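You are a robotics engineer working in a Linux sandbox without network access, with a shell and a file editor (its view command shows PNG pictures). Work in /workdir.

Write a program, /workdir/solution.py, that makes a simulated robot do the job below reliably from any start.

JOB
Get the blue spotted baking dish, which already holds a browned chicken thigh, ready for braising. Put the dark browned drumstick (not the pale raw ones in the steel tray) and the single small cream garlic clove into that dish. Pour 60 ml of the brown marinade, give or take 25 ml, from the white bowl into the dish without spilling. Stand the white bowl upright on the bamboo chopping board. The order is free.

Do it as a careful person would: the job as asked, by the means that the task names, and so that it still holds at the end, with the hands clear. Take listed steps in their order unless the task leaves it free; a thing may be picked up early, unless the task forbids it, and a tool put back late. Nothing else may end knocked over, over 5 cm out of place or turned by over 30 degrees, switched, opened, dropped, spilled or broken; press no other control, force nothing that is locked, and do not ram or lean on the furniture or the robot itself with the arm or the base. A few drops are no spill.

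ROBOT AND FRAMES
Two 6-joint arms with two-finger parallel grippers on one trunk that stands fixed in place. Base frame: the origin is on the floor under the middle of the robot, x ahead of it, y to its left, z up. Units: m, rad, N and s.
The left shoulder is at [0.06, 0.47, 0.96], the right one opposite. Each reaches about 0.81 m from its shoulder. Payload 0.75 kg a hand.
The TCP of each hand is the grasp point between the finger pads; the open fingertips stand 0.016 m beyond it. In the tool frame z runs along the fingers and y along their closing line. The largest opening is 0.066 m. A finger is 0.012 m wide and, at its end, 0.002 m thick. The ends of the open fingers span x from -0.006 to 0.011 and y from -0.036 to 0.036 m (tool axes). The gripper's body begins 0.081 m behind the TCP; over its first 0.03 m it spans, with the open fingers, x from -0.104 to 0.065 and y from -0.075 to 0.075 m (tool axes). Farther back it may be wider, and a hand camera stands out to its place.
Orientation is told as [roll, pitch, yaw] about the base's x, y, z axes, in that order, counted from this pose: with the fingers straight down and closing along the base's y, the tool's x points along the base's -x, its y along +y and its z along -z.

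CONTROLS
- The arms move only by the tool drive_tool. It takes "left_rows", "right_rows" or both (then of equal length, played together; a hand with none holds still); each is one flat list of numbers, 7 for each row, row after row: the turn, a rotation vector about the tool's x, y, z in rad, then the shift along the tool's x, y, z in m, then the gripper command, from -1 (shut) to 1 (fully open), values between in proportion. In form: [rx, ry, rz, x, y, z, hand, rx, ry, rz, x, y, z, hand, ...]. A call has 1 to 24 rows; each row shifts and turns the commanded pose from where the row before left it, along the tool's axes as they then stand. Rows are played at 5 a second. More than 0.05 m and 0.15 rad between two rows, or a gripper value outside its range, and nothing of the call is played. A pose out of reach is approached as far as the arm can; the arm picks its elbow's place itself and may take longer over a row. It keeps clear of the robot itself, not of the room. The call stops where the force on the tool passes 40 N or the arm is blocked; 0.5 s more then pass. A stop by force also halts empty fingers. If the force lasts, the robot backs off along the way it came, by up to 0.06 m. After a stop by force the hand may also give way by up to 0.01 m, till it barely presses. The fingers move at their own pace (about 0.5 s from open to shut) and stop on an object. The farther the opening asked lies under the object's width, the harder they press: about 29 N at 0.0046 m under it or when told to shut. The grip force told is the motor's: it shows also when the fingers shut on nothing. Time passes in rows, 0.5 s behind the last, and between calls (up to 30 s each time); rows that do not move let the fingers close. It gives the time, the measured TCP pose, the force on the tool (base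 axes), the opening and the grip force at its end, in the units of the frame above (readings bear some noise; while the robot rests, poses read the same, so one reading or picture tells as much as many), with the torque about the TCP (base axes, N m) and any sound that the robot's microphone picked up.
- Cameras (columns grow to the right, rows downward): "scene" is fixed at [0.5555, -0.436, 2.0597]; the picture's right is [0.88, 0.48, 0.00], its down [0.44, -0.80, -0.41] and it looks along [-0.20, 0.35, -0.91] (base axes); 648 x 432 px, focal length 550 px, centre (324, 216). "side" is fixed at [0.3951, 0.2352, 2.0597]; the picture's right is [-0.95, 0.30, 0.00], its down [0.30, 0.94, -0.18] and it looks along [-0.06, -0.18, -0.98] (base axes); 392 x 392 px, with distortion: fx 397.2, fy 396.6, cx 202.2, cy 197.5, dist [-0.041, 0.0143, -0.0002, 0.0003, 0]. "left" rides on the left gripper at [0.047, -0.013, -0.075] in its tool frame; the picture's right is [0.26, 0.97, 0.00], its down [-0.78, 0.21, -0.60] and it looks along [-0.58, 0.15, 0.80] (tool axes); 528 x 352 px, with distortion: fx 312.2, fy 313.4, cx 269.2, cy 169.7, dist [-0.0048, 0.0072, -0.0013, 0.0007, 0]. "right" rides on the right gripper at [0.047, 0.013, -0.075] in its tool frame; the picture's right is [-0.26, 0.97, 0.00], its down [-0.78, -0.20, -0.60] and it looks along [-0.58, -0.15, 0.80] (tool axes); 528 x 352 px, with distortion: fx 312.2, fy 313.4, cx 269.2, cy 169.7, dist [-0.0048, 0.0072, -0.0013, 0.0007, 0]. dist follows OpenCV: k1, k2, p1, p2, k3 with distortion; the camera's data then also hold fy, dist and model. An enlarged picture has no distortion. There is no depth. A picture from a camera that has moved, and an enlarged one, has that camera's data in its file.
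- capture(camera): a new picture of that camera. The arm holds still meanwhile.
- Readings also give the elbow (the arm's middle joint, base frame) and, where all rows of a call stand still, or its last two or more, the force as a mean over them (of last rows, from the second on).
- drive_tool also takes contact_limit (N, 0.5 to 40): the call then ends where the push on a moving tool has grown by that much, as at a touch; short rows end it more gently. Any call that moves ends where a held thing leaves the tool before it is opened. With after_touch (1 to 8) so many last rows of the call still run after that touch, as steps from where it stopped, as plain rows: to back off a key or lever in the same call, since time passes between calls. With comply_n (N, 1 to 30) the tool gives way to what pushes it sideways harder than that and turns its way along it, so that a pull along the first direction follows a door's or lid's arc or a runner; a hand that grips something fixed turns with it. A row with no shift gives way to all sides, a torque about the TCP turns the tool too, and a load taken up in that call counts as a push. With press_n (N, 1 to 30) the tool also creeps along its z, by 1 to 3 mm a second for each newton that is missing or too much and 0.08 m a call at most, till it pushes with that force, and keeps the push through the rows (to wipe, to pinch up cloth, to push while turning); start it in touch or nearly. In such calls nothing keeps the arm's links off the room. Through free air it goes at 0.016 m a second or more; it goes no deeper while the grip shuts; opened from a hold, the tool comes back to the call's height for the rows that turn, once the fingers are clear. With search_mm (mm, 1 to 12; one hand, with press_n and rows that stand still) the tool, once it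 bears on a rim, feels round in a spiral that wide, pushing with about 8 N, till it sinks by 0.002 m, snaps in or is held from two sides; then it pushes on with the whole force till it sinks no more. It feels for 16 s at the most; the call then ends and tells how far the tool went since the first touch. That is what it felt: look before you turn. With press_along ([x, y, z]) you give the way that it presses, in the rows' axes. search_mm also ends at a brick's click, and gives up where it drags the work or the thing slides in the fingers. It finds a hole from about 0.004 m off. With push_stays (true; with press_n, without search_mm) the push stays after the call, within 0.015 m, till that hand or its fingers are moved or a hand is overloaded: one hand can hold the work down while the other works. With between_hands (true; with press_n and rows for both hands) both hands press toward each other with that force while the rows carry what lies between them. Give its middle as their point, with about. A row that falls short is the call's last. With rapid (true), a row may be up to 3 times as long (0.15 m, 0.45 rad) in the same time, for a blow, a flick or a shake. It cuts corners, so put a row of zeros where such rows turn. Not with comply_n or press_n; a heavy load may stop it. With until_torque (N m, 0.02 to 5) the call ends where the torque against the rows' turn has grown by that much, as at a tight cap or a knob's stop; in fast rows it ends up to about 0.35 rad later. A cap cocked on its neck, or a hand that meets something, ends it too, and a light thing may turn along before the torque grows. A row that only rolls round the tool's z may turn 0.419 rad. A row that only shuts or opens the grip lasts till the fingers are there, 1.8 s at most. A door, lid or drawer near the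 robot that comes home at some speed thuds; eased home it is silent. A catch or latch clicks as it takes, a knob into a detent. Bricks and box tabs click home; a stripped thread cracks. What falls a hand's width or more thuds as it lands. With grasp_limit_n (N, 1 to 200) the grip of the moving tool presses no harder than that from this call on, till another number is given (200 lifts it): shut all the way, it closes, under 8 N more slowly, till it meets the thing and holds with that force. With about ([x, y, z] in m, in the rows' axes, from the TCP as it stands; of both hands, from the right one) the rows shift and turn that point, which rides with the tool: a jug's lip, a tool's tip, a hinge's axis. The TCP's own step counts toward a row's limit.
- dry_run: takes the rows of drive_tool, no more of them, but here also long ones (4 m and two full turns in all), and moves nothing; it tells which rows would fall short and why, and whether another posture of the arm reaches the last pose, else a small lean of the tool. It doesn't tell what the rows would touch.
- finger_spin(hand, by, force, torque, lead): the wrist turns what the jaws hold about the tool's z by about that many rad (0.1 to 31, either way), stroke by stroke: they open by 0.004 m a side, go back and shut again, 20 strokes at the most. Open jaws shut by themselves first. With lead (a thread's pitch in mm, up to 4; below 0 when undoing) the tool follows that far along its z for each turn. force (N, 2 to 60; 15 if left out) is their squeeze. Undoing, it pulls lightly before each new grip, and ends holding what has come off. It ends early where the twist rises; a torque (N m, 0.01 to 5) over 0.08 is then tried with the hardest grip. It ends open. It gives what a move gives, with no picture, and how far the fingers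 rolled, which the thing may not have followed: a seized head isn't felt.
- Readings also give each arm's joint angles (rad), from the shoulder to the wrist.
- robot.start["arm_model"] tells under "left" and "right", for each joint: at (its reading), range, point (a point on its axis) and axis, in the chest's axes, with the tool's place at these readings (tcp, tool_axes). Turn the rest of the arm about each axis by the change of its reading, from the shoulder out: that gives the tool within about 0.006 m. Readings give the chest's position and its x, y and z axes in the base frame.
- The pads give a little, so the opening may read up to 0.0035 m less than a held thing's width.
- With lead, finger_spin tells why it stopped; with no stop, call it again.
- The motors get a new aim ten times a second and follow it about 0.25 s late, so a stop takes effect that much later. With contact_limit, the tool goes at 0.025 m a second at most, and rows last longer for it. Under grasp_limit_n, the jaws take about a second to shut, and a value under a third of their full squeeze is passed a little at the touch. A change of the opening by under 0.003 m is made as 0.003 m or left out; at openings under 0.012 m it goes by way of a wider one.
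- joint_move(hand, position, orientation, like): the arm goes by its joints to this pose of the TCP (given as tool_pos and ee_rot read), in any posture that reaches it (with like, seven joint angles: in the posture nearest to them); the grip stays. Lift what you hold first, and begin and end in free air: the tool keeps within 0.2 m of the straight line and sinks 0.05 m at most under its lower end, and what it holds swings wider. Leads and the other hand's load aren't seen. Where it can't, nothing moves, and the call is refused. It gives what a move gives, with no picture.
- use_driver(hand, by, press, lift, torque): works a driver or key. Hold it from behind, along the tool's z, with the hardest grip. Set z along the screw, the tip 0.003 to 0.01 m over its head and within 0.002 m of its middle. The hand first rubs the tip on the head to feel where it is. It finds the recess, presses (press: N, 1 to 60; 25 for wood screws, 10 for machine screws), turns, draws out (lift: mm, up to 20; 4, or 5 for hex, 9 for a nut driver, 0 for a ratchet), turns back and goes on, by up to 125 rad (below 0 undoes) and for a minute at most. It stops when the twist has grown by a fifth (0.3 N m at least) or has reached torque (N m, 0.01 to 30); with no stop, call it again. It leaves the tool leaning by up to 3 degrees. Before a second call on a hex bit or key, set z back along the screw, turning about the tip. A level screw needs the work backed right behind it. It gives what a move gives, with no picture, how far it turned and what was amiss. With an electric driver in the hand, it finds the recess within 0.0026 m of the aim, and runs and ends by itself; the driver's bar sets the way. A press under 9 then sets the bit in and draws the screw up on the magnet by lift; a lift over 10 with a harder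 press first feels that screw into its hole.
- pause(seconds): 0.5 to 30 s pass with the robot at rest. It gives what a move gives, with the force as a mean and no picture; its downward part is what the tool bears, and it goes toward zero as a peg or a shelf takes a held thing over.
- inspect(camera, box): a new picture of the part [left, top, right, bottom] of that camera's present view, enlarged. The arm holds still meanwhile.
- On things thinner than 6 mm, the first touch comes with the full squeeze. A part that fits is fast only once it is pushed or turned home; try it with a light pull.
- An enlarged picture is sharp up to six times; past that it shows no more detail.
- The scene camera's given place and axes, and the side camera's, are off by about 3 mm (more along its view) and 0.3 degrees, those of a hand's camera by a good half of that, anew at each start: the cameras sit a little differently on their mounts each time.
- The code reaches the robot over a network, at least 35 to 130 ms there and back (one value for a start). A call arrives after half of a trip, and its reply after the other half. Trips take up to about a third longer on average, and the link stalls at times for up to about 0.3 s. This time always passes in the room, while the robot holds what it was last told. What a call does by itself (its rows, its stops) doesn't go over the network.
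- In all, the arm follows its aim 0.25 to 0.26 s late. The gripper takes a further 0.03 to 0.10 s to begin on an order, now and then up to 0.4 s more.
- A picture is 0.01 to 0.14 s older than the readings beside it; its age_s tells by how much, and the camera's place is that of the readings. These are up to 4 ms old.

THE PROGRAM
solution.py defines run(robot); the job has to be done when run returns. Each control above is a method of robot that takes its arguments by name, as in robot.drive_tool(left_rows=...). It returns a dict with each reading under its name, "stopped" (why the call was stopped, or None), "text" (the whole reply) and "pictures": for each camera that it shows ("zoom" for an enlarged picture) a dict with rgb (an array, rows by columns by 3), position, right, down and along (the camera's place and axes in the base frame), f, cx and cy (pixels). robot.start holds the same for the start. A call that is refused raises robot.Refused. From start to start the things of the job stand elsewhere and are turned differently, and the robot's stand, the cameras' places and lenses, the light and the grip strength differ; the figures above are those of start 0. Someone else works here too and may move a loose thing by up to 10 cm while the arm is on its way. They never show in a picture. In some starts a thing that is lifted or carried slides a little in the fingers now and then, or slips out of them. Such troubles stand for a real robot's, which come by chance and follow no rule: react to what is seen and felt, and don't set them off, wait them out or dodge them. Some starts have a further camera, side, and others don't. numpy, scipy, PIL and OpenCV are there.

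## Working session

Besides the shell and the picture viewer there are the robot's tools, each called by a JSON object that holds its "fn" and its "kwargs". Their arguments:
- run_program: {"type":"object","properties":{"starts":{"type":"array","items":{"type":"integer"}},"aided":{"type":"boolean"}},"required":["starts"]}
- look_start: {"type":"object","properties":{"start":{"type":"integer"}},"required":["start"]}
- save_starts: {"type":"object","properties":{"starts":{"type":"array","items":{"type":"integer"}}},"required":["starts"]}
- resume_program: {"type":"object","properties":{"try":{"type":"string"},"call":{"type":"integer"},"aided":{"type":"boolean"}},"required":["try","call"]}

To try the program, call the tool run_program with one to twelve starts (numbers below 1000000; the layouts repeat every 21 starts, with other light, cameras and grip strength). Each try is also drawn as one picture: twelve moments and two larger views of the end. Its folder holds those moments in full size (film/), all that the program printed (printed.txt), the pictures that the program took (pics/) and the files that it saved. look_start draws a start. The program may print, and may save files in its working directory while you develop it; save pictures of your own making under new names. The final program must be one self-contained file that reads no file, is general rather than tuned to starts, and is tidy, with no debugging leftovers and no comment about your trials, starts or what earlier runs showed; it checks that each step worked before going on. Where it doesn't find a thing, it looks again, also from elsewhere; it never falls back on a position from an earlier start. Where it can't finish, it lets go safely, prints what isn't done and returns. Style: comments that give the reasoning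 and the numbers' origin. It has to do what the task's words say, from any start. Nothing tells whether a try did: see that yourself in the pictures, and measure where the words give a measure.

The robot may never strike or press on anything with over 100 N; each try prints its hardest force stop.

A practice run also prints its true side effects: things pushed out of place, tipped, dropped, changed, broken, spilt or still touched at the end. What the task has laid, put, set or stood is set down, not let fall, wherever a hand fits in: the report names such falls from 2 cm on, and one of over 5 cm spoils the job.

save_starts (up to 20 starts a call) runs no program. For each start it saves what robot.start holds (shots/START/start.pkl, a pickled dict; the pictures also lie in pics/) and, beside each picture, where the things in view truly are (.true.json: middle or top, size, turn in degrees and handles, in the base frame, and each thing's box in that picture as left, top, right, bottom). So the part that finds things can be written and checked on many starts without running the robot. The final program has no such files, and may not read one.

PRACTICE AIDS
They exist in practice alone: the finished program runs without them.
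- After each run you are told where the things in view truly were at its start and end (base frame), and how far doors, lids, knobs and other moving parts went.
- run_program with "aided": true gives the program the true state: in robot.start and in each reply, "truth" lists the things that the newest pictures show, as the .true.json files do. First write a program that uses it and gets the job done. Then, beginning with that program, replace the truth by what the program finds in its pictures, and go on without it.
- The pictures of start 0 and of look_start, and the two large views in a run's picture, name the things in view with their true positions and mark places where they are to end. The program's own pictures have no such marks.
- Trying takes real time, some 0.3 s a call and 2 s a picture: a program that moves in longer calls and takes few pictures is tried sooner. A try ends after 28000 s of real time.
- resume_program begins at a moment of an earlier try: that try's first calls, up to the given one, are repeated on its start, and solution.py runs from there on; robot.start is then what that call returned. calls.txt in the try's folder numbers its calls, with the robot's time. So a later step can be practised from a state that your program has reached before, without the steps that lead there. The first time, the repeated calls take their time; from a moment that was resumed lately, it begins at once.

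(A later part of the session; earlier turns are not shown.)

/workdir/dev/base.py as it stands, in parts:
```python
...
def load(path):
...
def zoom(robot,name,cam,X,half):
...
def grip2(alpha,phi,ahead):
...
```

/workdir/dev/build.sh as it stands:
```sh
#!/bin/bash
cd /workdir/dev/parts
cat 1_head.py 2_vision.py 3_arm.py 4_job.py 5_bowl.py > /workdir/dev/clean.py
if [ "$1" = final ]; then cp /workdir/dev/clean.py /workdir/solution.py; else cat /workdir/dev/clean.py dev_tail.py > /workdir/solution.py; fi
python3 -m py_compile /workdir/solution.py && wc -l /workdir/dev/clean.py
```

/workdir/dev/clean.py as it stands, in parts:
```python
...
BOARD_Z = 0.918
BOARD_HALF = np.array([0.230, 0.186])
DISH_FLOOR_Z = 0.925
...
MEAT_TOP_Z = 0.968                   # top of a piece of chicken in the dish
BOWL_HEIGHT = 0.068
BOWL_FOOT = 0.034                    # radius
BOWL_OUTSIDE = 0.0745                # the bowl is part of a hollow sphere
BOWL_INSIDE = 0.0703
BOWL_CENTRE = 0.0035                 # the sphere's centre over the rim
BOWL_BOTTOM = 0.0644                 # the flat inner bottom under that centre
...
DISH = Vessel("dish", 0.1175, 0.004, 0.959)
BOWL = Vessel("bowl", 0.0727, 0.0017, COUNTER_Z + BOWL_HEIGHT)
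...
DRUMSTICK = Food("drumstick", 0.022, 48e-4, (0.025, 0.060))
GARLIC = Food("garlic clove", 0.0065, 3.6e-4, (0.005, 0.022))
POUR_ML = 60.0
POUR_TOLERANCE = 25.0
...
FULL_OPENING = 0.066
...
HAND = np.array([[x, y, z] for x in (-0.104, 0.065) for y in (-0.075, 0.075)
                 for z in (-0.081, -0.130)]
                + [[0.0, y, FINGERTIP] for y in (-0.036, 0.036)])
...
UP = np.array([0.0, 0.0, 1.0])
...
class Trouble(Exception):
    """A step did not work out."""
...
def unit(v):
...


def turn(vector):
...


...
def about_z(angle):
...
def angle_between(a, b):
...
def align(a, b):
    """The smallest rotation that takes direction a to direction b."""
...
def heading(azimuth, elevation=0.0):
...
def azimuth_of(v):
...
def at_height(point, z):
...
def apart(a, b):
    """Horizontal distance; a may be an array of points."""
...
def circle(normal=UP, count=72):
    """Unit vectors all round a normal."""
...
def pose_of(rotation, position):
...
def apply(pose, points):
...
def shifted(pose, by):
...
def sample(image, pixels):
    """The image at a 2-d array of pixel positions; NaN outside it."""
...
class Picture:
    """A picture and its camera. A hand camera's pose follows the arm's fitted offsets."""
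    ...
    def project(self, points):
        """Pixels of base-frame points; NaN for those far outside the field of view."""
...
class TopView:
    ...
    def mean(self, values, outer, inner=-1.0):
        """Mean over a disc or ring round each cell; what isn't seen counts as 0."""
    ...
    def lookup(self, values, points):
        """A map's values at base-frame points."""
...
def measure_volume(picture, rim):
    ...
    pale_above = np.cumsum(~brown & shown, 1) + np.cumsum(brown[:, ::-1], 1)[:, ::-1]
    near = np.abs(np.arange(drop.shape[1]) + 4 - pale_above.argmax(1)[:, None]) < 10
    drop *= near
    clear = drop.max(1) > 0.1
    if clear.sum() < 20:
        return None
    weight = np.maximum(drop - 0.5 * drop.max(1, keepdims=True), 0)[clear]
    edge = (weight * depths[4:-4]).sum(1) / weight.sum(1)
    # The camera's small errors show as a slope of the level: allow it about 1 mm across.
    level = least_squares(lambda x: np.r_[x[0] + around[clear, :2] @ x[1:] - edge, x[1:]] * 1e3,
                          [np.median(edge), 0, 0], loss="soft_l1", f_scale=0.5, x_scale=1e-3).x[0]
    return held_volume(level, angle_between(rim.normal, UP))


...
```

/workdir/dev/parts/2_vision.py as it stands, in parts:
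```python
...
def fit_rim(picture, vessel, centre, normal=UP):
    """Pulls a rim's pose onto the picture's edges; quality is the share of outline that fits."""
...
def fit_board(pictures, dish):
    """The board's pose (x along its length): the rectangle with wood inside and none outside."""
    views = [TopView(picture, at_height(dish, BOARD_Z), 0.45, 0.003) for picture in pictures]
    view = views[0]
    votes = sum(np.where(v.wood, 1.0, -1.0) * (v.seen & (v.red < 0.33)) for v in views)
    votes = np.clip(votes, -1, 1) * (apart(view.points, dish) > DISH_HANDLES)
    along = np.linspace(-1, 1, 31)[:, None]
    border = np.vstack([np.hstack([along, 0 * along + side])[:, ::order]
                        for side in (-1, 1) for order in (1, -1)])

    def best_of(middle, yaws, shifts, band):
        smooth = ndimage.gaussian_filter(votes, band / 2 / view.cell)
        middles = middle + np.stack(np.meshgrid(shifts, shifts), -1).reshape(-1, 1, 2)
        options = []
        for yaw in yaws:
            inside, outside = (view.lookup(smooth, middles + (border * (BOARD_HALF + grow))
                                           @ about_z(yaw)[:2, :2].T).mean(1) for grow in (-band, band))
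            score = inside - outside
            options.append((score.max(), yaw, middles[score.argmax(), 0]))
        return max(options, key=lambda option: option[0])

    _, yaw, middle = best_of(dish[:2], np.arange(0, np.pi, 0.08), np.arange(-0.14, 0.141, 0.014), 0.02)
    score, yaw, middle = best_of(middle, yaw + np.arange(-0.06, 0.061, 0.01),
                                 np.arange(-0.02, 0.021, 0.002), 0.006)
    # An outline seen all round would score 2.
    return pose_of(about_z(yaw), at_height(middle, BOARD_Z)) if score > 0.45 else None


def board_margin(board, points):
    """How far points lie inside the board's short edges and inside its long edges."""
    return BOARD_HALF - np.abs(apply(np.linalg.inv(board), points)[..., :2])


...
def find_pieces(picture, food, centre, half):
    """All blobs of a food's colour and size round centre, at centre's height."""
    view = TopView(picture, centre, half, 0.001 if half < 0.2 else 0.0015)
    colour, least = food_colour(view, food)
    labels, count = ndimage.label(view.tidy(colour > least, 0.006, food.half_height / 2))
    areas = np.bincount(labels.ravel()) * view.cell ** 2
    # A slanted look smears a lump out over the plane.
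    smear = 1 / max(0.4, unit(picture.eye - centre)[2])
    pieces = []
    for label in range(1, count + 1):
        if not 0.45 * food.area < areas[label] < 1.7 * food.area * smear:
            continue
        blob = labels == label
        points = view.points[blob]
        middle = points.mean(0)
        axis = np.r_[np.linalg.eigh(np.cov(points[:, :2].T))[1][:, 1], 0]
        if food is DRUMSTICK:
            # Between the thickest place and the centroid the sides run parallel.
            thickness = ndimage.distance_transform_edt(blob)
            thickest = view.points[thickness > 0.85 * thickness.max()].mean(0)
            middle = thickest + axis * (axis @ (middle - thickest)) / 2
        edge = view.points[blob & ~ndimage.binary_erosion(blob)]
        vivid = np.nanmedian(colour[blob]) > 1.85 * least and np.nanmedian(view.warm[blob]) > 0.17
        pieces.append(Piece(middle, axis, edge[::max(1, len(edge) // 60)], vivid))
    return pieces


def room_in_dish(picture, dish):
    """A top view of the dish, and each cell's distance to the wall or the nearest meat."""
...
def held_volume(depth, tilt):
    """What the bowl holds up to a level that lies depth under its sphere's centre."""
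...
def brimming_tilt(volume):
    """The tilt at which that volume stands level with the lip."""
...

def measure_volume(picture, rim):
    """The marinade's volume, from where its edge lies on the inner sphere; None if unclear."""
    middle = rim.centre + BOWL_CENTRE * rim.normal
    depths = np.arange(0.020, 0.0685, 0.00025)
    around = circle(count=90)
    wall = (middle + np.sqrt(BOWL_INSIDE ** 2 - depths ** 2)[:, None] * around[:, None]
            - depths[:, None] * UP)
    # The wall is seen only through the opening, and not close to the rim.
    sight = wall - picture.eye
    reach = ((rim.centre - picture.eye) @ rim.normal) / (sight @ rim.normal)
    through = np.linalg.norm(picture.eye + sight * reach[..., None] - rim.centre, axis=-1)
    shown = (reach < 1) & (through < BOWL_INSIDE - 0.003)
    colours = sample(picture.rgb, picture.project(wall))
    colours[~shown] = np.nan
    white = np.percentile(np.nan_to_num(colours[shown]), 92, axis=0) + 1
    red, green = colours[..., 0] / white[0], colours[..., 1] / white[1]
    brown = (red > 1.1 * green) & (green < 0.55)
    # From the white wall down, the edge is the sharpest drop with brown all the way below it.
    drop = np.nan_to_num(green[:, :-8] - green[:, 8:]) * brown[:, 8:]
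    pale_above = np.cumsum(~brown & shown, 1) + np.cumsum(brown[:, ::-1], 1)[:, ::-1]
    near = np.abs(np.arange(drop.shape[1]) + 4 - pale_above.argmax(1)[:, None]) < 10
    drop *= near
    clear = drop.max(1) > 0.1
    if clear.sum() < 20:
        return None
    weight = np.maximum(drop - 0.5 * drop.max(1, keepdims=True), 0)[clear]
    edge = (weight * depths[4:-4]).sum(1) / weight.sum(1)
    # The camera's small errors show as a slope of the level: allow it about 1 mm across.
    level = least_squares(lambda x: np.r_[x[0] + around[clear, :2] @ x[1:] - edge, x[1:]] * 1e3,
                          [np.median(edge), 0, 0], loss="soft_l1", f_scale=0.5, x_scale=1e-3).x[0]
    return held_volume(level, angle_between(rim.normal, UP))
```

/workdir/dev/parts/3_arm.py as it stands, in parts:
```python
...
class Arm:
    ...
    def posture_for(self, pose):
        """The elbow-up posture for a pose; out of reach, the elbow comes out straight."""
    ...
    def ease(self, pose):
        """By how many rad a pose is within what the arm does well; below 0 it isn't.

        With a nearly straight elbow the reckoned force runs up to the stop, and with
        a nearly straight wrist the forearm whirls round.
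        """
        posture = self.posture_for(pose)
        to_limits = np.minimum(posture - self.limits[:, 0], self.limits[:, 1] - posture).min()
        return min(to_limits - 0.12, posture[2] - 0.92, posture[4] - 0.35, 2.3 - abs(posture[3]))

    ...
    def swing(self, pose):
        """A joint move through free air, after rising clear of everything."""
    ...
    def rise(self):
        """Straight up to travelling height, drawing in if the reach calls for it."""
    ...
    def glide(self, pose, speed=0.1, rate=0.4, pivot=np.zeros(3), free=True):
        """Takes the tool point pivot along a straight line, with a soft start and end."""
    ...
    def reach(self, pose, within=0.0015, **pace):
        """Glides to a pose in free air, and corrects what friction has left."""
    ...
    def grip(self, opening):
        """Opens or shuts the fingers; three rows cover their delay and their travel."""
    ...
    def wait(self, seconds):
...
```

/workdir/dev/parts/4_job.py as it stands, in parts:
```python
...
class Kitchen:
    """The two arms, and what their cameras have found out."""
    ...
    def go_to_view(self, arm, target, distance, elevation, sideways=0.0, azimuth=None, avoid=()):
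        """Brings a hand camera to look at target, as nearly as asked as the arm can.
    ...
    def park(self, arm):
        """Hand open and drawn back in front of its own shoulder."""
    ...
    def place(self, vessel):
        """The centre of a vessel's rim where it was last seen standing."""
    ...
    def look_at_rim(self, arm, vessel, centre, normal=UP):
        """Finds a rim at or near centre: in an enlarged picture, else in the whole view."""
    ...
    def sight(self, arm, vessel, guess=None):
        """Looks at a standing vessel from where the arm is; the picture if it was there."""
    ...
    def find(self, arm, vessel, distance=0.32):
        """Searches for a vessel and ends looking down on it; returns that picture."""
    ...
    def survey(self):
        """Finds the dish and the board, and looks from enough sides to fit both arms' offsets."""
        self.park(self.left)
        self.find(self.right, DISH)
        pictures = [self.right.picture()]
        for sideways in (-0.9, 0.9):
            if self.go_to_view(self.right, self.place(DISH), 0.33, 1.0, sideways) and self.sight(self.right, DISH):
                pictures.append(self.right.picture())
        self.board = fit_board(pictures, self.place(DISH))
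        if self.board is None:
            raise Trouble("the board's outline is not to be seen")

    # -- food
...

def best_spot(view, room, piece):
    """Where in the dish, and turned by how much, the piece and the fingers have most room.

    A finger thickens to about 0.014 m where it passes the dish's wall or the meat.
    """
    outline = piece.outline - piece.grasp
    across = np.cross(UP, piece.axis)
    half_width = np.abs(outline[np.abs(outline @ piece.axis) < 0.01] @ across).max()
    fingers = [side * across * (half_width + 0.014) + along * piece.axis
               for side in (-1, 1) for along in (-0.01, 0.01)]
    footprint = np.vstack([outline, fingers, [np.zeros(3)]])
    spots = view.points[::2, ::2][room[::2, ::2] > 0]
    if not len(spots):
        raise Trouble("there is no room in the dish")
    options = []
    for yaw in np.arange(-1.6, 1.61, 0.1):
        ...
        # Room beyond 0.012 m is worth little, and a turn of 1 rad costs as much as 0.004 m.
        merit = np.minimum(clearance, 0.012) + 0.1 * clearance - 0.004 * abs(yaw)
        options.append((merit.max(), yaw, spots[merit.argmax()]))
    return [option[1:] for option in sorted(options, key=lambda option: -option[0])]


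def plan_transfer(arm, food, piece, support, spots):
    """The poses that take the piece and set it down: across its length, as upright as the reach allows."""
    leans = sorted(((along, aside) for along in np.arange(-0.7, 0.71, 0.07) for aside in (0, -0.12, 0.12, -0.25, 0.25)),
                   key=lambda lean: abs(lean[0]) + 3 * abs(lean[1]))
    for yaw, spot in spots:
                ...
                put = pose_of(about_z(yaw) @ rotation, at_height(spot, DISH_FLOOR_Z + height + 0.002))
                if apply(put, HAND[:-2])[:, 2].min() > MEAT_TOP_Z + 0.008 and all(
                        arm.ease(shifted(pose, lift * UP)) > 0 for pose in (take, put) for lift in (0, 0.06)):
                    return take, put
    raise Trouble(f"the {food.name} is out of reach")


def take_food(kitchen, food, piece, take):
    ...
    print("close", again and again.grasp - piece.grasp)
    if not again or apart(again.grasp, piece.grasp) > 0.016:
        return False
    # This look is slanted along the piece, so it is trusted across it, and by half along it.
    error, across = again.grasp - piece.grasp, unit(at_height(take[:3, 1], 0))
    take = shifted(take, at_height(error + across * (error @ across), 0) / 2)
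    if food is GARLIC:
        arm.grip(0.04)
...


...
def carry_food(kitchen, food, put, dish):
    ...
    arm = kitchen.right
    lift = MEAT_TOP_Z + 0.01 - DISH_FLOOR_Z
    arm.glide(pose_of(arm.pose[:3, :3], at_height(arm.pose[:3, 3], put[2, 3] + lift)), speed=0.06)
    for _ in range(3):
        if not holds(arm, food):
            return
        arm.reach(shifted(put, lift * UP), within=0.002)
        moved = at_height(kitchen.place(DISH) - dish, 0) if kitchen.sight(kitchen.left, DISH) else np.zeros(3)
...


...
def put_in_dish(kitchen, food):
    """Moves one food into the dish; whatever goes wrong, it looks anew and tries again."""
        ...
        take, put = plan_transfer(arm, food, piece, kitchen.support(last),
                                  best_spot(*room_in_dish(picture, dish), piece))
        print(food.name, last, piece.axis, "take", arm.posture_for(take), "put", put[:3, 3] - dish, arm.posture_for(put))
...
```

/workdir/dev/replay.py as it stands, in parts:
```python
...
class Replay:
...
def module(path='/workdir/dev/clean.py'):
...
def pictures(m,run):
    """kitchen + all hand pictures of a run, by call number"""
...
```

View /workdir/dev/m0.png

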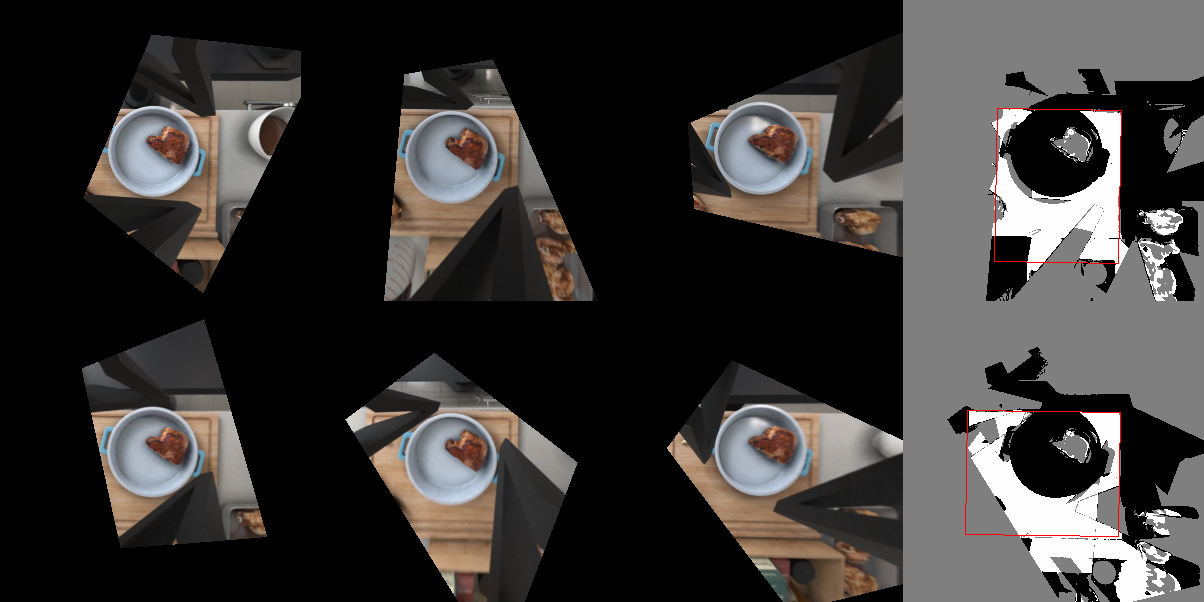

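```bash
cd /workdir/dev/parts
python3 - <<'E'
def sub(fn,a,b):
    s=open(fn).read(); assert s.count(a)==1,(fn,a,s.count(a)); open(fn,'w').write(s.replace(a,b))
sub('2_vision.py','''            # Between the thickest place and the centroid the sides run parallel.
            thickness = ndimage.distance_transform_edt(blob)
            thickest = view.points[thickness > 0.85 * thickness.max()].mean(0)
            middle = thickest + axis * (axis @ (middle - thickest)) / 2
''','''            # It is held at its centre of mass, or it swings round between the pads.
            # That lies a little to the thick side of the outline's centroid.
            thickness = ndimage.distance_transform_edt(blob)[blob]
            middle = np.average(points, 0, np.sqrt(thickness))
''')
sub('2_vision.py','''    """The board's pose (x along its length): the rectangle with wood inside and none outside."""''',
'''    """The board's pose (x along its length), and those of its corners that no picture shows.

    It is the rectangle of the board's size with most wood inside its outline and least outside.
    """''')
sub('2_vision.py','''    # An outline seen all round would score 2.
    return pose_of(about_z(yaw), at_height(middle, BOARD_Z)) if score > 0.45 else None
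''','''    # An outline seen all round would score 2.
    if score < 0.3:
        raise Trouble("the board's outline is not to be seen")
    board = pose_of(about_z(yaw), at_height(middle, BOARD_Z))
    corners = apply(board, [np.r_[BOARD_HALF * [x, y], 0] for x in (-1, 1) for y in (-1, 1)])
    seen = ndimage.uniform_filter(np.any([v.seen for v in views], 0) * 1.0, 20)
    return board, corners[view.lookup(seen, corners) < 0.5]
''')
sub('4_job.py','''        self.board = fit_board(pictures, self.place(DISH))
        if self.board is None:
            raise Trouble("the board's outline is not to be seen")
''','''        tried = []
        for _ in range(5):
            self.board, corners = fit_board(pictures, self.place(DISH))
            corners = [corner for corner in corners if all(apart(corner, spot) > 0.05 for spot in tried)]
            if not corners:
                return
            tried.append(min(corners, key=lambda corner: apart(corner, self.right.shoulder)))
            if self.go_to_view(self.right, 0.7 * tried[-1] + 0.3 * self.board[:3, 3], 0.36, 1.4):
                pictures.append(self.right.picture())
''')
sub('3_arm.py','posture[2] - 0.92','posture[2] - 0.85')
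sub('4_job.py','def best_spot(view, room, piece):','def best_spots(view, room, piece, shoulder):')
sub('4_job.py','''    """Where in the dish, and turned by how much, the piece and the fingers have most room.
''','''    """Turns and places in the dish, first those that leave the piece and the fingers most room.
''')
sub('4_job.py','''        merit = np.minimum(clearance, 0.012) + 0.1 * clearance - 0.004 * abs(yaw)
''','''        # Farther than 0.58 m from the shoulder the hand has to lean.
        merit = (np.minimum(clearance, 0.012) + 0.1 * clearance - 0.004 * abs(yaw)
                 - 0.2 * np.maximum(apart(spots, shoulder) - 0.58, 0))
''')
sub('4_job.py','best_spot(*room_in_dish(picture, dish), piece))','best_spots(*room_in_dish(picture, dish), piece, arm.shoulder))')
sub('4_job.py','np.arange(-0.7, 0.71, 0.07)','np.arange(-0.56, 0.57, 0.07)')
sub('4_job.py','''                if apply(put, HAND[:-2])[:, 2].min() > MEAT_TOP_Z + 0.008 and all(
                        arm.ease(shifted(pose, lift * UP)) > 0 for pose in (take, put) for lift in (0, 0.06)):
''','''                if apply(put, HAND[:-2])[:, 2].min() > MEAT_TOP_Z and all(
                        arm.ease(pose) > 0.05 and arm.ease(carried(pose, food)) > -0.05 for pose in (take, put)):
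''')
sub('4_job.py','''def plan_transfer(''','''def carried(pose, food):
    """The pose raised to carrying height, with room over the dish for the food to tip in the fingers."""
    return pose_of(pose[:3, :3], at_height(pose[:3, 3], MEAT_TOP_Z + 0.025 + 1.5 * food.half_height))


def plan_transfer(''')
sub('4_job.py','''    lift = MEAT_TOP_Z + 0.01 - DISH_FLOOR_Z
    arm.glide(pose_of(arm.pose[:3, :3], at_height(arm.pose[:3, 3], put[2, 3] + lift)), speed=0.06)
''','''    arm.glide(carried(arm.pose, food), speed=0.06)
    kitchen.left.picture(arm.pose[:3, 3], 0.13)
''')
sub('4_job.py','arm.reach(shifted(put, lift * UP), within=0.002)','arm.reach(carried(put, food), within=0.004)')
E
cat > 5_bowl.py <<'E'


# ---------------------------------------------------------------- the bowl

def rim_grip():
    """The tool's pose on the bowl's rim, in a frame at the rim's centre with y toward the grip.

    The pads lie flat on the wall 13 degrees below the sphere's equator. The fingers lean
    55 degrees along the rim, which leaves the wrist the range that the pour needs.
    """
    below, lean = np.radians([13, 55])
    outward = np.array([0, np.cos(below), -np.sin(below)])
    along = turn(-lean * outward) @ [0, -np.sin(below), -np.cos(below)]
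    return pose_of(np.c_[np.cross(outward, along), outward, along],
                   BOWL_CENTRE * UP + BOWL.radius * outward + 0.005 * along)


class Bowl:
    """The bowl in the left hand, watched by the right hand's camera."""

    # The way out of the grip, in the bowl's frame: up, and back along the fingers.
    WAY_OUT = np.array([-0.5, 0.22, 0.97])
    # Height of the rim's centre over the dish: tilted, the foot hangs 0.08 m lower.
    POUR_Z = MEAT_TOP_Z + 0.08 + 0.012

    def __init__(self, kitchen):
        self.kitchen, self.arm, self.eye = kitchen, kitchen.left, kitchen.right
        self.in_hand = np.linalg.inv(rim_grip())
        self.held = False
        self.origin = None
        self.poured = 0.0

    @property
    def pose(self):
        return self.arm.pose @ self.in_hand

    def tool_for(self, pose):
        return pose @ np.linalg.inv(self.in_hand)

    def level(self, centre=None):
        """The bowl's present pose made level, at another place if that is given."""
        pose = self.pose
        return pose_of(align(pose[:3, 2], UP) @ pose[:3, :3], pose[:3, 3] if centre is None else centre)

    def move(self, pose, speed=0.08, rate=0.25, free=True):
        self.arm.glide(self.tool_for(pose), speed, rate, self.in_hand[:3, 3], free)

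    def look(self):
        """Sees how the bowl really hangs in the fingers; gives the picture and the rim, or None."""
        pose = self.pose
        picture, rim = self.kitchen.look_at_rim(self.eye, BOWL, pose[:3, 3], pose[:3, 2])
        if rim is None:
            print("   bowl not seen")
            return None
        print("   bowl", rim.centre, np.degrees(rim.normal[:2]).round(1), round(rim.quality, 2), "off", rim.centre - pose[:3, 3], np.degrees(angle_between(pose[:3, 2], rim.normal)).round(1), "w", self.arm.width, "V", measure_volume(picture, rim))
        return picture, rim

    def correct(self):
        """Takes over what a look shows. True if the bowl was seen."""
        seen = self.look()
        if seen:
            pose, rim = self.pose, seen[1]
            true = pose_of(align(pose[:3, 2], rim.normal) @ pose[:3, :3], rim.centre)
            self.in_hand = np.linalg.inv(self.arm.pose) @ true
        return bool(seen)

    def bring_to(self, pose, within=0.005):
        """Moves the bowl to a pose, by sight. True if it is seen there."""
        for _ in range(4):
            self.move(pose)
            if not self.correct():
                return False
            if np.linalg.norm(self.pose[:3, 3] - pose[:3, 3]) < within \
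                    and angle_between(self.pose[:3, 2], pose[:3, 2]) < 8 * within:
                break
        return True

    def volume(self):
        for _ in range(2):
            seen = self.look()
            volume = measure_volume(*seen) if seen else None
            if volume is not None:
                return volume
        return None

    def easiest_yaw(self, centre, lifts):
        """The turn about the upright at which the arm holds the bowl best, at these heights over centre."""
        ahead = azimuth_of(centre - self.arm.shoulder)

        def merit(yaw):
            ease = min(self.arm.ease(self.tool_for(pose_of(about_z(yaw), centre + lift * UP))) for lift in lifts)
            return min(ease, 0.25) - 0.1 * abs(yaw - ahead)

        return max(ahead + np.arange(-0.9, 0.91, 0.1), key=merit)

    # -- taking it

    def take(self):
        """Pinches the rim and lifts the bowl a little; looks anew if it has moved or isn't held."""
        kitchen, arm = self.kitchen, self.arm
        kitchen.park(self.eye)
        for attempt in range(5):
            kitchen.find(arm, BOWL, 0.28)
            for sideways in (-0.9, 0.9) if attempt == 0 else ():
                if kitchen.go_to_view(arm, kitchen.place(BOWL), 0.28, 1.0, sideways):
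                    kitchen.sight(arm, BOWL)
            try:
                if self.try_to_take():
                    return
            except Trouble as trouble:
                print(trouble)
            self.let_go()
            kitchen.park(self.eye)
        raise Trouble("the bowl could not be taken")

    def try_to_take(self):
        kitchen, arm = self.kitchen, self.arm
        self.in_hand = np.linalg.inv(rim_grip())
        centre = at_height(kitchen.place(BOWL), BOWL.rim_z)
        yaw = about_z(self.easiest_yaw(centre, (0, 0.16)))

        def hand_at(out):
            return shifted(self.tool_for(pose_of(yaw, centre)), yaw @ self.WAY_OUT * out)

        high = shifted(hand_at(0.04), 0.1 * UP)
        arm.swing(high)
        arm.grip(0.05)
        kitchen.go_to_view(self.eye, centre, 0.34, 0.95, avoid=[hand_at(0)])
        # The fingers stop 0.02 m over the rim for a last look at it.
        for out in (0.14, 0.04):
            if out < 0.1:
                arm.reach(hand_at(out))
            if not kitchen.sight(self.eye, BOWL) or apart(kitchen.place(BOWL), centre) > 0.015:
                return False
            print("bowl offset", kitchen.place(BOWL) - centre)
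        arm.reach(hand_at(0), within=0.002, speed=0.03)
        arm.grip(0)
        print("pinch", arm.width)
        # The wall is 0.004 m thick, and its curve adds to the reading.
        if not 0.002 < arm.width < 0.016:
            return False
        self.held, self.origin = True, pose_of(yaw, centre)
        self.correct()
        self.move(shifted(self.origin, 0.025 * UP), speed=0.02)
        seen = self.correct()
        if seen and self.pose[2, 3] > BOWL.rim_z + 0.008 and angle_between(self.pose[:3, 2], UP) < 0.4:
            return True
        self.lower_onto(self.origin)
        return False

    # -- pouring

    def plan_pour(self, dish, steepest):
        """A function from tilt to the bowl's pose over the dish, and the way that it pours.

        The marinade clings to the outer wall and falls from under the bowl's middle,
        so that goes over the middle of the dish and not the lip.
        """
        def plan(yaw, lip):
            way = heading(yaw + lip)
            centre = at_height(dish - 0.012 * way, self.POUR_Z)
            return lambda tilt: pose_of(turn(np.cross(UP, way) * tilt) @ about_z(yaw), centre)

        def merit(option):
            tools = [self.tool_for(plan(*option)(tilt)) for tilt in np.linspace(0, steepest, 4)]
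            clearance = min(apply(tool, HAND)[:, 2].min() for tool in tools) - MEAT_TOP_Z
            return min(min(map(self.arm.ease, tools)), 0.3, 10 * clearance) - 0.1 * abs(option[1] + 2.27)

        # A lip 130 degrees round from the fingers' way is well off them and faces the watching arm.
        ahead = azimuth_of(dish - self.arm.shoulder)
        best = max(((yaw, lip) for yaw in ahead + np.arange(-0.2, 1.21, 0.1)
                    for lip in (-2.27, -2.0, -2.5, -1.75)), key=merit)
        print("pour plan", best[0] - ahead, best[1], merit(best))
        if merit(best) < -0.1:
            raise Trouble("the dish is out of reach for pouring")
        return plan(*best), sum(best)

    def go_over_dish(self):
        """Sets up the camera and carries the level bowl over the dish; gives the pour's poses."""
        kitchen = self.kitchen
        self.move(self.level())
        for _ in range(4):
            dish = kitchen.place(DISH)
            tilted, way = self.plan_pour(dish, 1.1)
            # From in front of the lip the camera sees the marinade's edge at every tilt.
            kitchen.go_to_view(self.eye, tilted(0)[:3, 3] - 0.04 * UP, 0.32, 0.9, azimuth=way + 0.25,
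                               avoid=[self.tool_for(tilted(tilt)) for tilt in (0, 0.5, 1.0)])
            if not kitchen.sight(self.eye, DISH):
                kitchen.find(self.eye, DISH)
            elif apart(kitchen.place(DISH), dish) < 0.01:
                self.move(self.level(at_height(self.pose[:3, 3], self.POUR_Z)), speed=0.05)
                if self.bring_to(tilted(0)):
                    kitchen.sight(self.eye, DISH)
                    if apart(kitchen.place(DISH), dish) < 0.01:
                        return tilted
        raise Trouble("the bowl could not be brought over the dish")

    def pour_some(self, tilted, start, amount):
        """Tilts on in small steps till amount has left the bowl, and tilts back.

        A degree of tilt is worth about 8 ml, and the flow lags it by some seconds.
        """
        tilt = brimming_tilt(start) - 0.08
        steepest = brimming_tilt(max(start - amount - POUR_TOLERANCE, 0)) + 0.12
        try:
            if not self.bring_to(tilted(tilt)):
                return
            # Tilted, the surface reads a little lower than at rest, so like is compared with like.
            before = now = self.volume()
            flow = 0.0
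            while now is not None and before - now + 0.7 * flow < amount - 4 and tilt < steepest:
                if flow < 5:
                    tilt += 0.025
                    self.move(tilted(tilt))
                else:
                    self.arm.wait(0.6)
                last, now = now, self.volume()
                flow = 0.0 if now is None else max(last - now, 0.0)
                print("tilt", np.degrees(tilt).round(1), now and before - now)
            self.move(tilted(tilt - 0.25), rate=0.6)
        finally:
            self.move(tilted(0))
            # The last drops fall while the bowl is still over the dish.
            self.arm.wait(2.5)

    def pour(self):
        """Pours, measures what is left in the level bowl, and adds more if it was too little."""
        full = None
        for _ in range(4):
            tilted = self.go_over_dish()
            self.arm.wait(1.0)
            start = self.volume()
            if start is None:
                continue
            full = full or start
            self.poured = full - start
            if self.poured < POUR_ML - POUR_TOLERANCE / 2:
                self.pour_some(tilted, start, POUR_ML - self.poured)
                self.bring_to(tilted(0))
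                left = self.volume()
                self.poured = self.poured if left is None else full - left
            print("poured", self.poured, "of", full)
            if self.poured >= POUR_ML - POUR_TOLERANCE / 2:
                break
        if abs(self.poured - POUR_ML) > POUR_TOLERANCE:
            raise Trouble(f"{self.poured:.0f} ml were seen to leave the bowl")

    # -- standing it on the board

    def plan_stand(self):
        """The pose on the board, within reach, that keeps the bowl farthest from the dish and the edges.

        The foot must stay inside the groove, 0.03 m from the short edges; behind the long
        edges there are tall things, so there the whole bowl stays over the board.
        """
        board, dish = self.kitchen.board, self.kitchen.place(DISH)
        grid = np.stack(np.meshgrid(*(np.arange(-half, half, 0.004) for half in BOARD_HALF), [BOWL_HEIGHT]), -1)
        spots = apply(board, grid.reshape(-1, 3))
        # At the height of the dish's rim the bowl's radius is 0.068 m.
        room = np.minimum((board_margin(board, spots) - [BOWL_FOOT + 0.03, BOWL_OUTSIDE]).min(1),
                          apart(spots, dish) - (DISH.radius + DISH.edge + 0.068))
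        room[apart(spots, self.arm.shoulder) > 0.74] = -1
        for index in np.argsort(-room)[:300:3]:
            pose = pose_of(about_z(self.easiest_yaw(spots[index], (0, 0.075))), spots[index])
            if room[index] > -0.004 and all(
                    self.arm.ease(self.tool_for(shifted(pose, lift * UP))) > 0 for lift in (0, 0.075)):
                print("stand", spots[index] - dish, room[index], azimuth_of(pose[:3, 0]), self.arm.posture_for(self.tool_for(pose)))
                return pose
        raise Trouble("there is no room for the bowl on the board")

    def stand_on_board(self):
        kitchen = self.kitchen
        self.move(self.level(at_height(self.pose[:3, 3], self.POUR_Z)), speed=0.05)
        stand = self.plan_stand()
        self.move(shifted(stand, (self.POUR_Z - stand[2, 3]) * UP))
        dish = kitchen.place(DISH)
        kitchen.sight(self.eye, DISH)
        if apart(kitchen.place(DISH), dish) > 0.005:
            stand = self.plan_stand()
        kitchen.go_to_view(self.eye, stand[:3, 3] + 0.01 * UP, 0.32, 1.1, avoid=[self.tool_for(stand)])
        self.bring_to(shifted(stand, 0.06 * UP))
        self.bring_to(shifted(stand, 0.015 * UP), within=0.003)
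        self.lower_onto(stand)
        self.let_go()
        _, rim = kitchen.look_at_rim(self.eye, BOWL, stand[:3, 3])
        print("stood", rim, stand[:3, 3])
        if not rim or angle_between(rim.normal, UP) > 0.1 or abs(rim.centre[2] - stand[2, 3]) > 0.01 \
                or board_margin(kitchen.board, rim.centre).min() < BOWL_FOOT:
            raise Trouble("the bowl is not seen standing upright on the board")

    def lower_onto(self, pose):
        """Sets the bowl down. The soft arm is sent 4 mm too deep, and deeper while the bowl still sinks."""
        height = np.inf
        for deeper in (0.004, 0.008, 0.012, 0.016):
            self.move(shifted(pose, -deeper * UP), speed=0.02, free=False)
            seen = self.look()
            if not seen or seen[1].centre[2] > height - 0.0012:
                break
            height = seen[1].centre[2]
        self.held = False

    def let_go(self):
        """Opens the fingers and draws them off the rim."""
        arm = self.arm
        if apply(arm.pose, HAND)[:, 2].min() < MEAT_TOP_Z + 0.03:
            arm.grip(0.04)
            arm.glide(shifted(arm.pose, self.level()[:3, :3] @ self.WAY_OUT * 0.05), speed=0.04)
        arm.rise()
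        arm.grip(FULL_OPENING)


def run(robot):
    kitchen = Kitchen(robot)
    kitchen.survey()
    print("board", kitchen.board[:3, 3] - kitchen.place(DISH), azimuth_of(kitchen.board[:3, 0]), kitchen.place(DISH))
    put_in_dish(kitchen, DRUMSTICK)
    put_in_dish(kitchen, GARLIC)
    bowl = Bowl(kitchen)
    bowl.take()
    bowl.pour()
    bowl.stand_on_board()
    kitchen.park(kitchen.left)
    kitchen.find(kitchen.right, DISH)
    kitchen.park(kitchen.right)
E
/workdir/dev/build.sh; cd /workdir/dev; cat > t8.py <<'E'
from replay import *
m=module(); import base
g,G=base.grip2(np.radians(13),np.radians(55),.005); print(np.abs(m.rim_grip()-m.pose_of(G,g)).max())
r=Replay('009_start0'); k=m.Kitchen(r); b=m.Bowl(k)
for d in ([.45,0],[.45,-.1],[.4,-.1],[.4,0]):
    d=np.r_[d,.959]; t,w=b.plan_pour(d,1.1); print(np.degrees(w),[k.left.posture_for(b.tool_for(t(x))).round(2) for x in(0,.6,1.1)])
    k.board=m.pose_of(m.about_z(np.radians(-92)),m.at_height(d+[.065,-.032,0],.918)); k.place=lambda v:d
    b.plan_stand()
for c in([.354,.308],[.5,.363],[.373,.232],[.414,.412]):
    c=np.r_[c,.968]; y=b.easiest_yaw(c,(0,.16)); T=b.tool_for(m.pose_of(m.about_z(y),c)); print(c,y,k.left.posture_for(T),k.left.ease(T))
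k,P=pictures(m,'009_start8')
for p in m.find_pieces(P[18],m.DRUMSTICK,np.array([.53,-.29,.94]),.15): print(p.grasp,p.axis,p.vivid,(p.outline-p.grasp)@p.axis)
# volume on the old pour pictures
for f in sorted(glob.glob('/workdir/runs/008_start4/pics/*zoom.json')):
    pass
D=pickle.load(open('D.pkl','rb'))
from PIL import Image
for row in D:
    line=''
    for f,c,n,q,uv in row:
        d=json.load(open('/workdir/'+f[:-4]+'.json')); d['rgb']=np.array(Image.open('/workdir/'+f).convert('RGB')); p=m.Picture(d)
        rim=m.fit_rim(p,m.BOWL,c,n); v=m.measure_volume(p,rim); line+=f' | q{rim.quality:.2f} tilt {np.degrees(np.arccos(rim.normal[2])):.1f} V {v and round(v)}'
    print(line)
E
python3 t8.py
```

```text
1388 /workdir/dev/clean.py
0.00019487401295706364
pour plan 0.8 -2.0 0.27299999999999996
-119.06948108564355 [array([-0.96,  0.47,  1.36,  0.97,  0.74, -1.56]), array([-1.08,  0.57,  1.23,  1.3 ,  1.08, -1.31]), array([-1.15,  0.67,  1.17,  1.59,  1.28, -1.07])]
stand [0.1682 0.1145 0.027 ] 0.013499999999999693 0.1328767150723642 [-0.6285  0.7117  1.2339  1.0502  0.5749 -1.6151]
pour plan 0.6000000000000001 -2.27 0.0716994917354914
-151.3036070630026 [array([-0.97,  0.75,  0.92,  0.63,  0.64, -1.06]), array([-1.07,  0.75,  1.02,  1.46,  0.73, -1.38]), array([-1.11,  0.8 ,  1.09,  2.01,  0.92, -1.5 ])]
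stand [0.1446 0.1273 0.027 ] 0.0031699848921141194 -0.19161053801248407 [-0.6764  0.8109  1.0607  0.7262  0.4147 -1.1455]
pour plan 0.7 -2.27 0.23163403792405668
-149.13866808381007 [array([-1.07,  0.65,  1.09,  0.8 ,  0.68, -1.3 ]), array([-1.17,  0.69,  1.13,  1.49,  0.87, -1.47]), array([-1.21,  0.75,  1.19,  1.95,  1.06, -1.48])]
stand [0.1682 0.1145 0.027 ] 0.013499999999999748 -0.13080431613923826 [-0.7527  0.7709  1.1311  0.9133  0.4898 -1.4004]
pour plan 0.8 -2.0 0.27299999999999996
-122.87279816949457 [array([-1.04,  0.37,  1.5 ,  1.01,  0.72, -1.62]), array([-1.16,  0.47,  1.38,  1.32,  1.08, -1.37]), array([-1.23,  0.57,  1.33,  1.61,  1.3 , -1.13])]
stand [0.1682 0.1145 0.027 ] 0.013499999999999693 0.18955292857288172 [-0.7181  0.6003  1.4209  1.1708  0.6619 -1.8346]
[0.354 0.308 0.968] -0.6036262961240964 [ 0.0347 -0.0144  2.3241 -1.534   0.6337  1.7679] 0.2836809178965348
[0.5   0.363 0.968] -0.4385513279597537 [ 0.1406  0.3434  1.8886 -1.4572  0.5943  1.6274] 0.24430399074299813
[0.373 0.232 0.968] -0.850113423408948 [-0.1935  0.1924  2.0923 -1.4894  0.6488  1.7274] 0.298810500731844
[0.414 0.412 0.968] -0.2623989134927255 [ 0.3261  0.0502  2.2579 -1.5641  0.5969  1.7637] 0.24689669881627785
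[ 0.5376 -0.2847  0.94  ] [-0.8535 -0.5212  0.    ] True [ 0.0829  0.0803  0.0826  0.083   0.0719  0.0813  0.0676  0.0786  0.0628  0.0738  0.057   0.0553  0.0651  0.0517  0.059   0.0464  0.0543  0.0411  0.0495
  0.0358  0.0436  0.0407  0.0291  0.0354  0.0337  0.0189  0.031   0.0293  0.0093  0.0245  0.0045  0.0197 -0.002  -0.0053 -0.0082 -0.0115  0.011  -0.0184
  0.0057 -0.0247  0.0004 -0.0311 -0.0039 -0.0374 -0.0087 -0.0427 -0.0145 -0.0178 -0.0487 -0.0509 -0.0526 -0.0302 -0.0334 -0.0353 -0.0539 -0.0395 -0.0419
 -0.0452 -0.0549 -0.0531 -0.0514]
 | q0.66 tilt 6.2 V None | q0.76 tilt 5.6 V 109
 | q0.75 tilt 6.0 V None | q0.82 tilt 10.5 V 130
 | q0.70 tilt 4.6 V 131 | q0.64 tilt 5.1 V 125 | q0.78 tilt 6.9 V 129
 | q0.85 tilt 22.8 V 119 | q0.52 tilt 22.4 V 117 | q0.78 tilt 23.4 V 115
 | q0.82 tilt 33.8 V 111 | q0.59 tilt 33.2 V 57 | q0.86 tilt 34.2 V 117
 | q0.82 tilt 37.4 V 87 | q0.59 tilt 36.8 V 53 | q0.82 tilt 38.0 V 110
 | q0.80 tilt 41.6 V 75 | q0.56 tilt 40.7 V 60 | q0.78 tilt 41.4 V 86
 | q0.84 tilt 41.4 V 52 | q0.58 tilt 40.7 V 48 | q0.79 tilt 41.2 V 68
 | q0.82 tilt 45.6 V 47 | q0.33 tilt 27.8 V 40 | q0.77 tilt 44.6 V 61
 | q0.85 tilt 45.7 V 33 | q0.61 tilt 44.9 V 36 | q0.78 tilt 44.8 V 43
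 | q0.79 tilt 49.1 V 36 | q0.63 tilt 48.2 V 33 | q0.69 tilt 47.5 V 39
 | q0.78 tilt 49.0 V 26 | q0.63 tilt 48.2 V 26 | q0.67 tilt 46.9 V 29
 | q0.57 tilt 4.8 V None | q0.66 tilt 6.0 V 37 | q0.79 tilt 4.3 V 38
```

```bash
cd /workdir/dev; cat > t9.py <<'E'
from replay import *
import cv2
from PIL import Image
src=open('/workdir/dev/clean.py').read().replace("    # The camera's small errors show as a slope","    DBG.update(edge=edge,around=around[clear],middle=middle,drop=drop,green=green,brown=brown)\n    # The camera's small errors show as a slope")
import types; m=types.ModuleType('m'); m.DBG={}; exec(src,m.__dict__)
def draw(p,rim):
    m.DBG.clear(); v=m.measure_volume(p,rim); im=p.rgb.astype(np.uint8).copy()
    if m.DBG:
        e=m.DBG['edge']; X=m.DBG['middle']+np.sqrt(m.BOWL_INSIDE**2-e**2)[:,None]*m.DBG['around']-e[:,None]*m.UP
        for u in p.project(X): cv2.circle(im,(int(u[0]),int(u[1])),2,(255,255,0),-1)
    cv2.putText(im,f'{v and round(v)} q{rim.quality:.2f}',(5,20),0,.7,(0,255,0),2); return cv2.resize(im,(int(im.shape[1]*300/im.shape[0]),300))
if __name__=='__main__':
    D=pickle.load(open('D.pkl','rb')); out=[]
    for i,j in[(0,0),(4,1),(5,0),(5,1),(12,0),(2,2),(4,2),(6,2),(9,2),(12,2)]:
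        f,c,n,q,uv=D[i][j]; d=json.load(open('/workdir/'+f[:-4]+'.json')); d['rgb']=np.array(Image.open('/workdir/'+f).convert('RGB')); p=m.Picture(d)
        out.append(cv2.resize(draw(p,m.fit_rim(p,m.BOWL,c,n)),(300,300)))
    cv2.imwrite('m0.png',np.vstack([np.hstack(out[:5]),np.hstack(out[5:])])[...,::-1])
E
python3 t9.py
```

```text
(no output)
```

View /workdir/dev/m0.png

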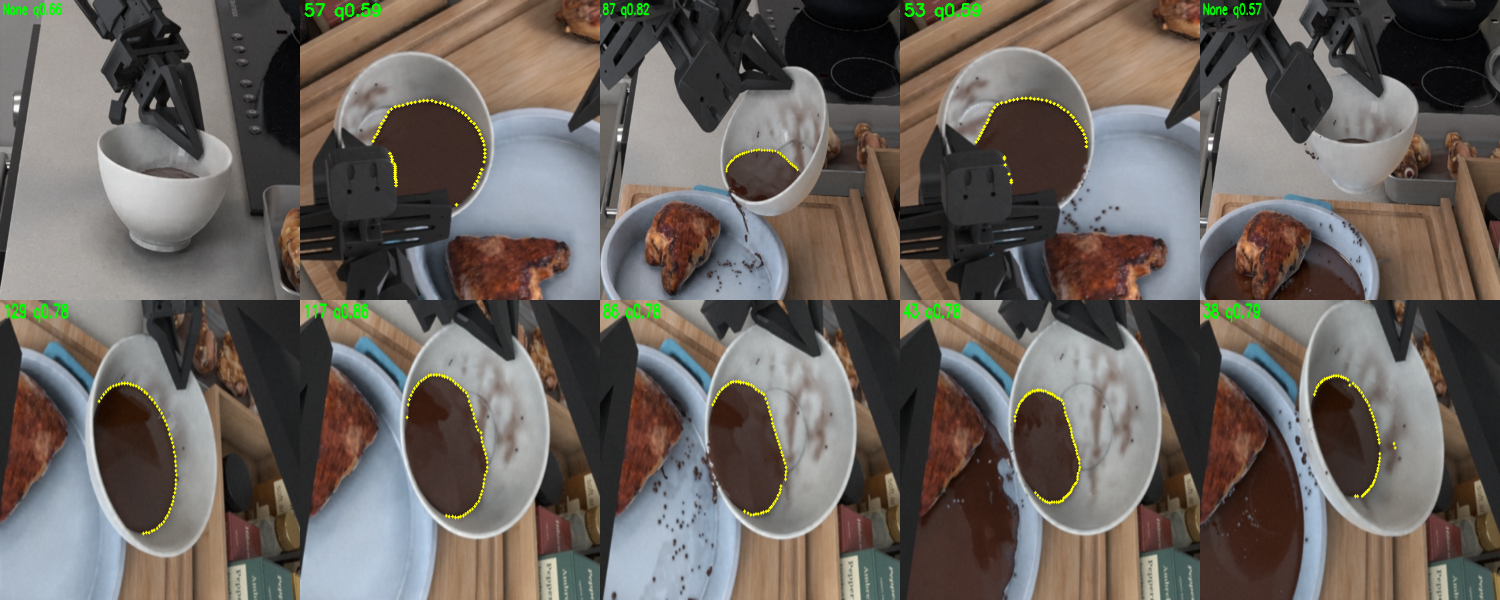

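```bash
cd /workdir/dev/parts
cat > /workdir/dev/ed.py <<'E'
def sub(fn,a,b):
    fn='/workdir/dev/parts/'+fn; s=open(fn).read(); assert s.count(a)==1,(fn,a,s.count(a)); open(fn,'w').write(s.replace(a,b))
def between(fn,a,b,new):
    fn='/workdir/dev/parts/'+fn; s=open(fn).read(); i=s.index(a); j=s.index(b,i) if b else len(s); open(fn,'w').write(s[:i]+new+s[j:])
E
cd /workdir/dev; python3 - <<'E'
from ed import *
between('2_vision.py','def measure_volume',None,'''def measure_volume(picture, rim):
    """The marinade's volume, from where its edge lies on the inner wall; None if that is unclear."""
    # The wall at each depth under the sphere's centre, all round: the sphere or its flat bottom.
    depths = np.arange(0.020, 0.0685, 0.00025)
    around = circle(count=90)
    to_bottom = (BOWL_BOTTOM - depths * rim.normal[2]) / np.maximum(-around @ rim.normal, 1e-6)[:, None]
    radii = np.clip(to_bottom, 0, np.sqrt(BOWL_INSIDE ** 2 - depths ** 2))
    wall = rim.centre + BOWL_CENTRE * rim.normal + radii[..., None] * around[:, None] - depths[:, None] * UP
    # It is seen only through the opening.
    sight = wall - picture.eye
    reach = ((rim.centre - picture.eye) @ rim.normal) / (sight @ rim.normal)
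    through = np.linalg.norm(picture.eye + sight * reach[..., None] - rim.centre, axis=-1)
    shown = (reach < 1) & (through < BOWL_INSIDE - 0.003)
    if not shown.any():
        return None
    colours = sample(picture.rgb, picture.project(wall))
    colours[~shown] = np.nan
    colours /= np.percentile(np.nan_to_num(colours[shown]), 92, axis=0) + 1
    green = colours[..., 1]
    brown = (colours[..., 0] > 1.1 * green) & (green < 0.5)
    # Stains lie above the edge too: the edge is where pale above best parts from brown below.
    parting = (np.cumsum(green > 0.5, 1) + np.cumsum(brown[:, ::-1], 1)[:, ::-1]).argmax(1)
    drop = np.nan_to_num(green[:, :-8] - green[:, 8:]) * brown[:, 8:]
    drop *= np.abs(np.arange(4, len(depths) - 4) - parting[:, None]) < 10
    clear = drop.max(1) > 0.15
    if clear.sum() < 20:
        return None
    weight = np.maximum(drop - 0.5 * drop.max(1, keepdims=True), 0)[clear]
    edge = (weight * depths[4:-4]).sum(1) / weight.sum(1)
    # The camera's small errors show as a slope of the level, of about 1 mm across the bowl.
    level = least_squares(lambda x: np.r_[x[0] + around[clear, :2] @ x[1:] - edge, x[1:]] * 1e3,
                          [np.median(edge), 0, 0], loss="cauchy", x_scale=1e-3).x[0]
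    return held_volume(level, angle_between(rim.normal, UP))
''')
sub('4_job.py','''    if not again or apart(again.grasp, piece.grasp) > 0.016:
        return False
    # This look is slanted along the piece, so it is trusted across it, and by half along it.
    error, across = again.grasp - piece.grasp, unit(at_height(take[:3, 1], 0))
    take = shifted(take, at_height(error + across * (error @ across), 0) / 2)
''','''    if not again or apart(again.grasp, piece.grasp) > 0.01 + 0.7 * food.half_height:
        return False
    # This look is slanted along the piece and may cut off its near end, so it is trusted only across.
    across = unit(at_height(take[:3, 1], 0))
    take = shifted(take, across * ((again.grasp - piece.grasp) @ across))
''')
E
./build.sh; cat >> t8.py <<'E'
k=b.kitchen
for yaw in np.arange(-.5,.4,.1):
    T=b.tool_for(m.pose_of(m.about_z(yaw),[.618,.0145,.986])); print(round(yaw,1),k.left.posture_for(T).round(2),k.left.posture_for(m.shifted(T,m.UP*.075)).round(2))
E
python3 t8.py | tail -22
```

```text
1390 /workdir/dev/clean.py
 | q0.66 tilt 6.2 V None | q0.76 tilt 5.6 V 109
 | q0.75 tilt 6.0 V None | q0.82 tilt 10.5 V 131
 | q0.70 tilt 4.6 V 131 | q0.64 tilt 5.1 V 129 | q0.78 tilt 6.9 V 129
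 | q0.85 tilt 22.8 V 119 | q0.52 tilt 22.4 V 116 | q0.78 tilt 23.4 V 115
 | q0.82 tilt 33.8 V 118 | q0.59 tilt 33.2 V 112 | q0.86 tilt 34.2 V 118
 | q0.82 tilt 37.4 V 106 | q0.59 tilt 36.8 V 109 | q0.82 tilt 38.0 V 111
 | q0.80 tilt 41.6 V 95 | q0.56 tilt 40.7 V 90 | q0.78 tilt 41.4 V 88
 | q0.84 tilt 41.4 V 68 | q0.58 tilt 40.7 V 69 | q0.79 tilt 41.2 V 70
 | q0.82 tilt 45.6 V 62 | q0.33 tilt 27.8 V 43 | q0.77 tilt 44.6 V 63
 | q0.85 tilt 45.7 V 43 | q0.61 tilt 44.9 V 47 | q0.78 tilt 44.8 V 45
 | q0.79 tilt 49.1 V 44 | q0.63 tilt 48.2 V 44 | q0.69 tilt 47.5 V 40
 | q0.78 tilt 49.0 V 30 | q0.63 tilt 48.2 V 31 | q0.67 tilt 46.9 V 30
 | q0.57 tilt 4.8 V None | q0.66 tilt 6.0 V 38 | q0.79 tilt 4.3 V 38
-0.5 [-0.57  0.98  0.76 -0.18  0.44 -0.06] [-0.57  0.96  0.54 -0.12  0.67 -0.13]
-0.4 [-0.6   0.95  0.82  0.09  0.4  -0.38] [-0.6   0.92  0.62  0.06  0.63 -0.34]
-0.3 [-0.63  0.92  0.86  0.37  0.41 -0.71] [-0.63  0.89  0.67  0.25  0.63 -0.57]
-0.2 [-0.66  0.91  0.88  0.59  0.47 -0.99] [-0.66  0.87  0.69  0.42  0.66 -0.79]
-0.1 [-0.7   0.91  0.88  0.75  0.55 -1.21] [-0.7   0.87  0.7   0.57  0.73 -0.98]
-0.0 [-0.73  0.92  0.86  0.85  0.65 -1.36] [-0.73  0.89  0.67  0.67  0.81 -1.13]
0.1 [-0.77  0.94  0.82  0.9   0.76 -1.47] [-0.77  0.91  0.63  0.75  0.91 -1.24]
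0.2 [-0.8   0.97  0.77  0.93  0.88 -1.55] [-0.8   0.95  0.55  0.81  1.03 -1.33]
0.3 [-0.83  1.02  0.68  0.95  1.01 -1.6 ] [-0.83  1.02  0.43  0.84  1.16 -1.38]
```

```bash
cd /workdir/dev; python3 - <<'E'
from ed import *
s=open('parts/5_bowl.py').read().replace('(0, 0.075)','(0, self.HOVER)').replace("self.move(shifted(stand, (self.POUR_Z - stand[2, 3]) * UP))","self.move(shifted(stand, self.HOVER * UP))").replace("shifted(stand, 0.06 * UP)","shifted(stand, self.HOVER * UP)")
s=s.replace("    POUR_Z = MEAT_TOP_Z + 0.08 + 0.012\n","    POUR_Z = MEAT_TOP_Z + 0.08 + 0.012\n    # This far over the board, the foot clears the dish's rim.\n    HOVER = DISH.rim_z - BOARD_Z + 0.014\n")
open('parts/5_bowl.py','w').write(s)
E
./build.sh
```

```text
1392 /workdir/dev/clean.py
```

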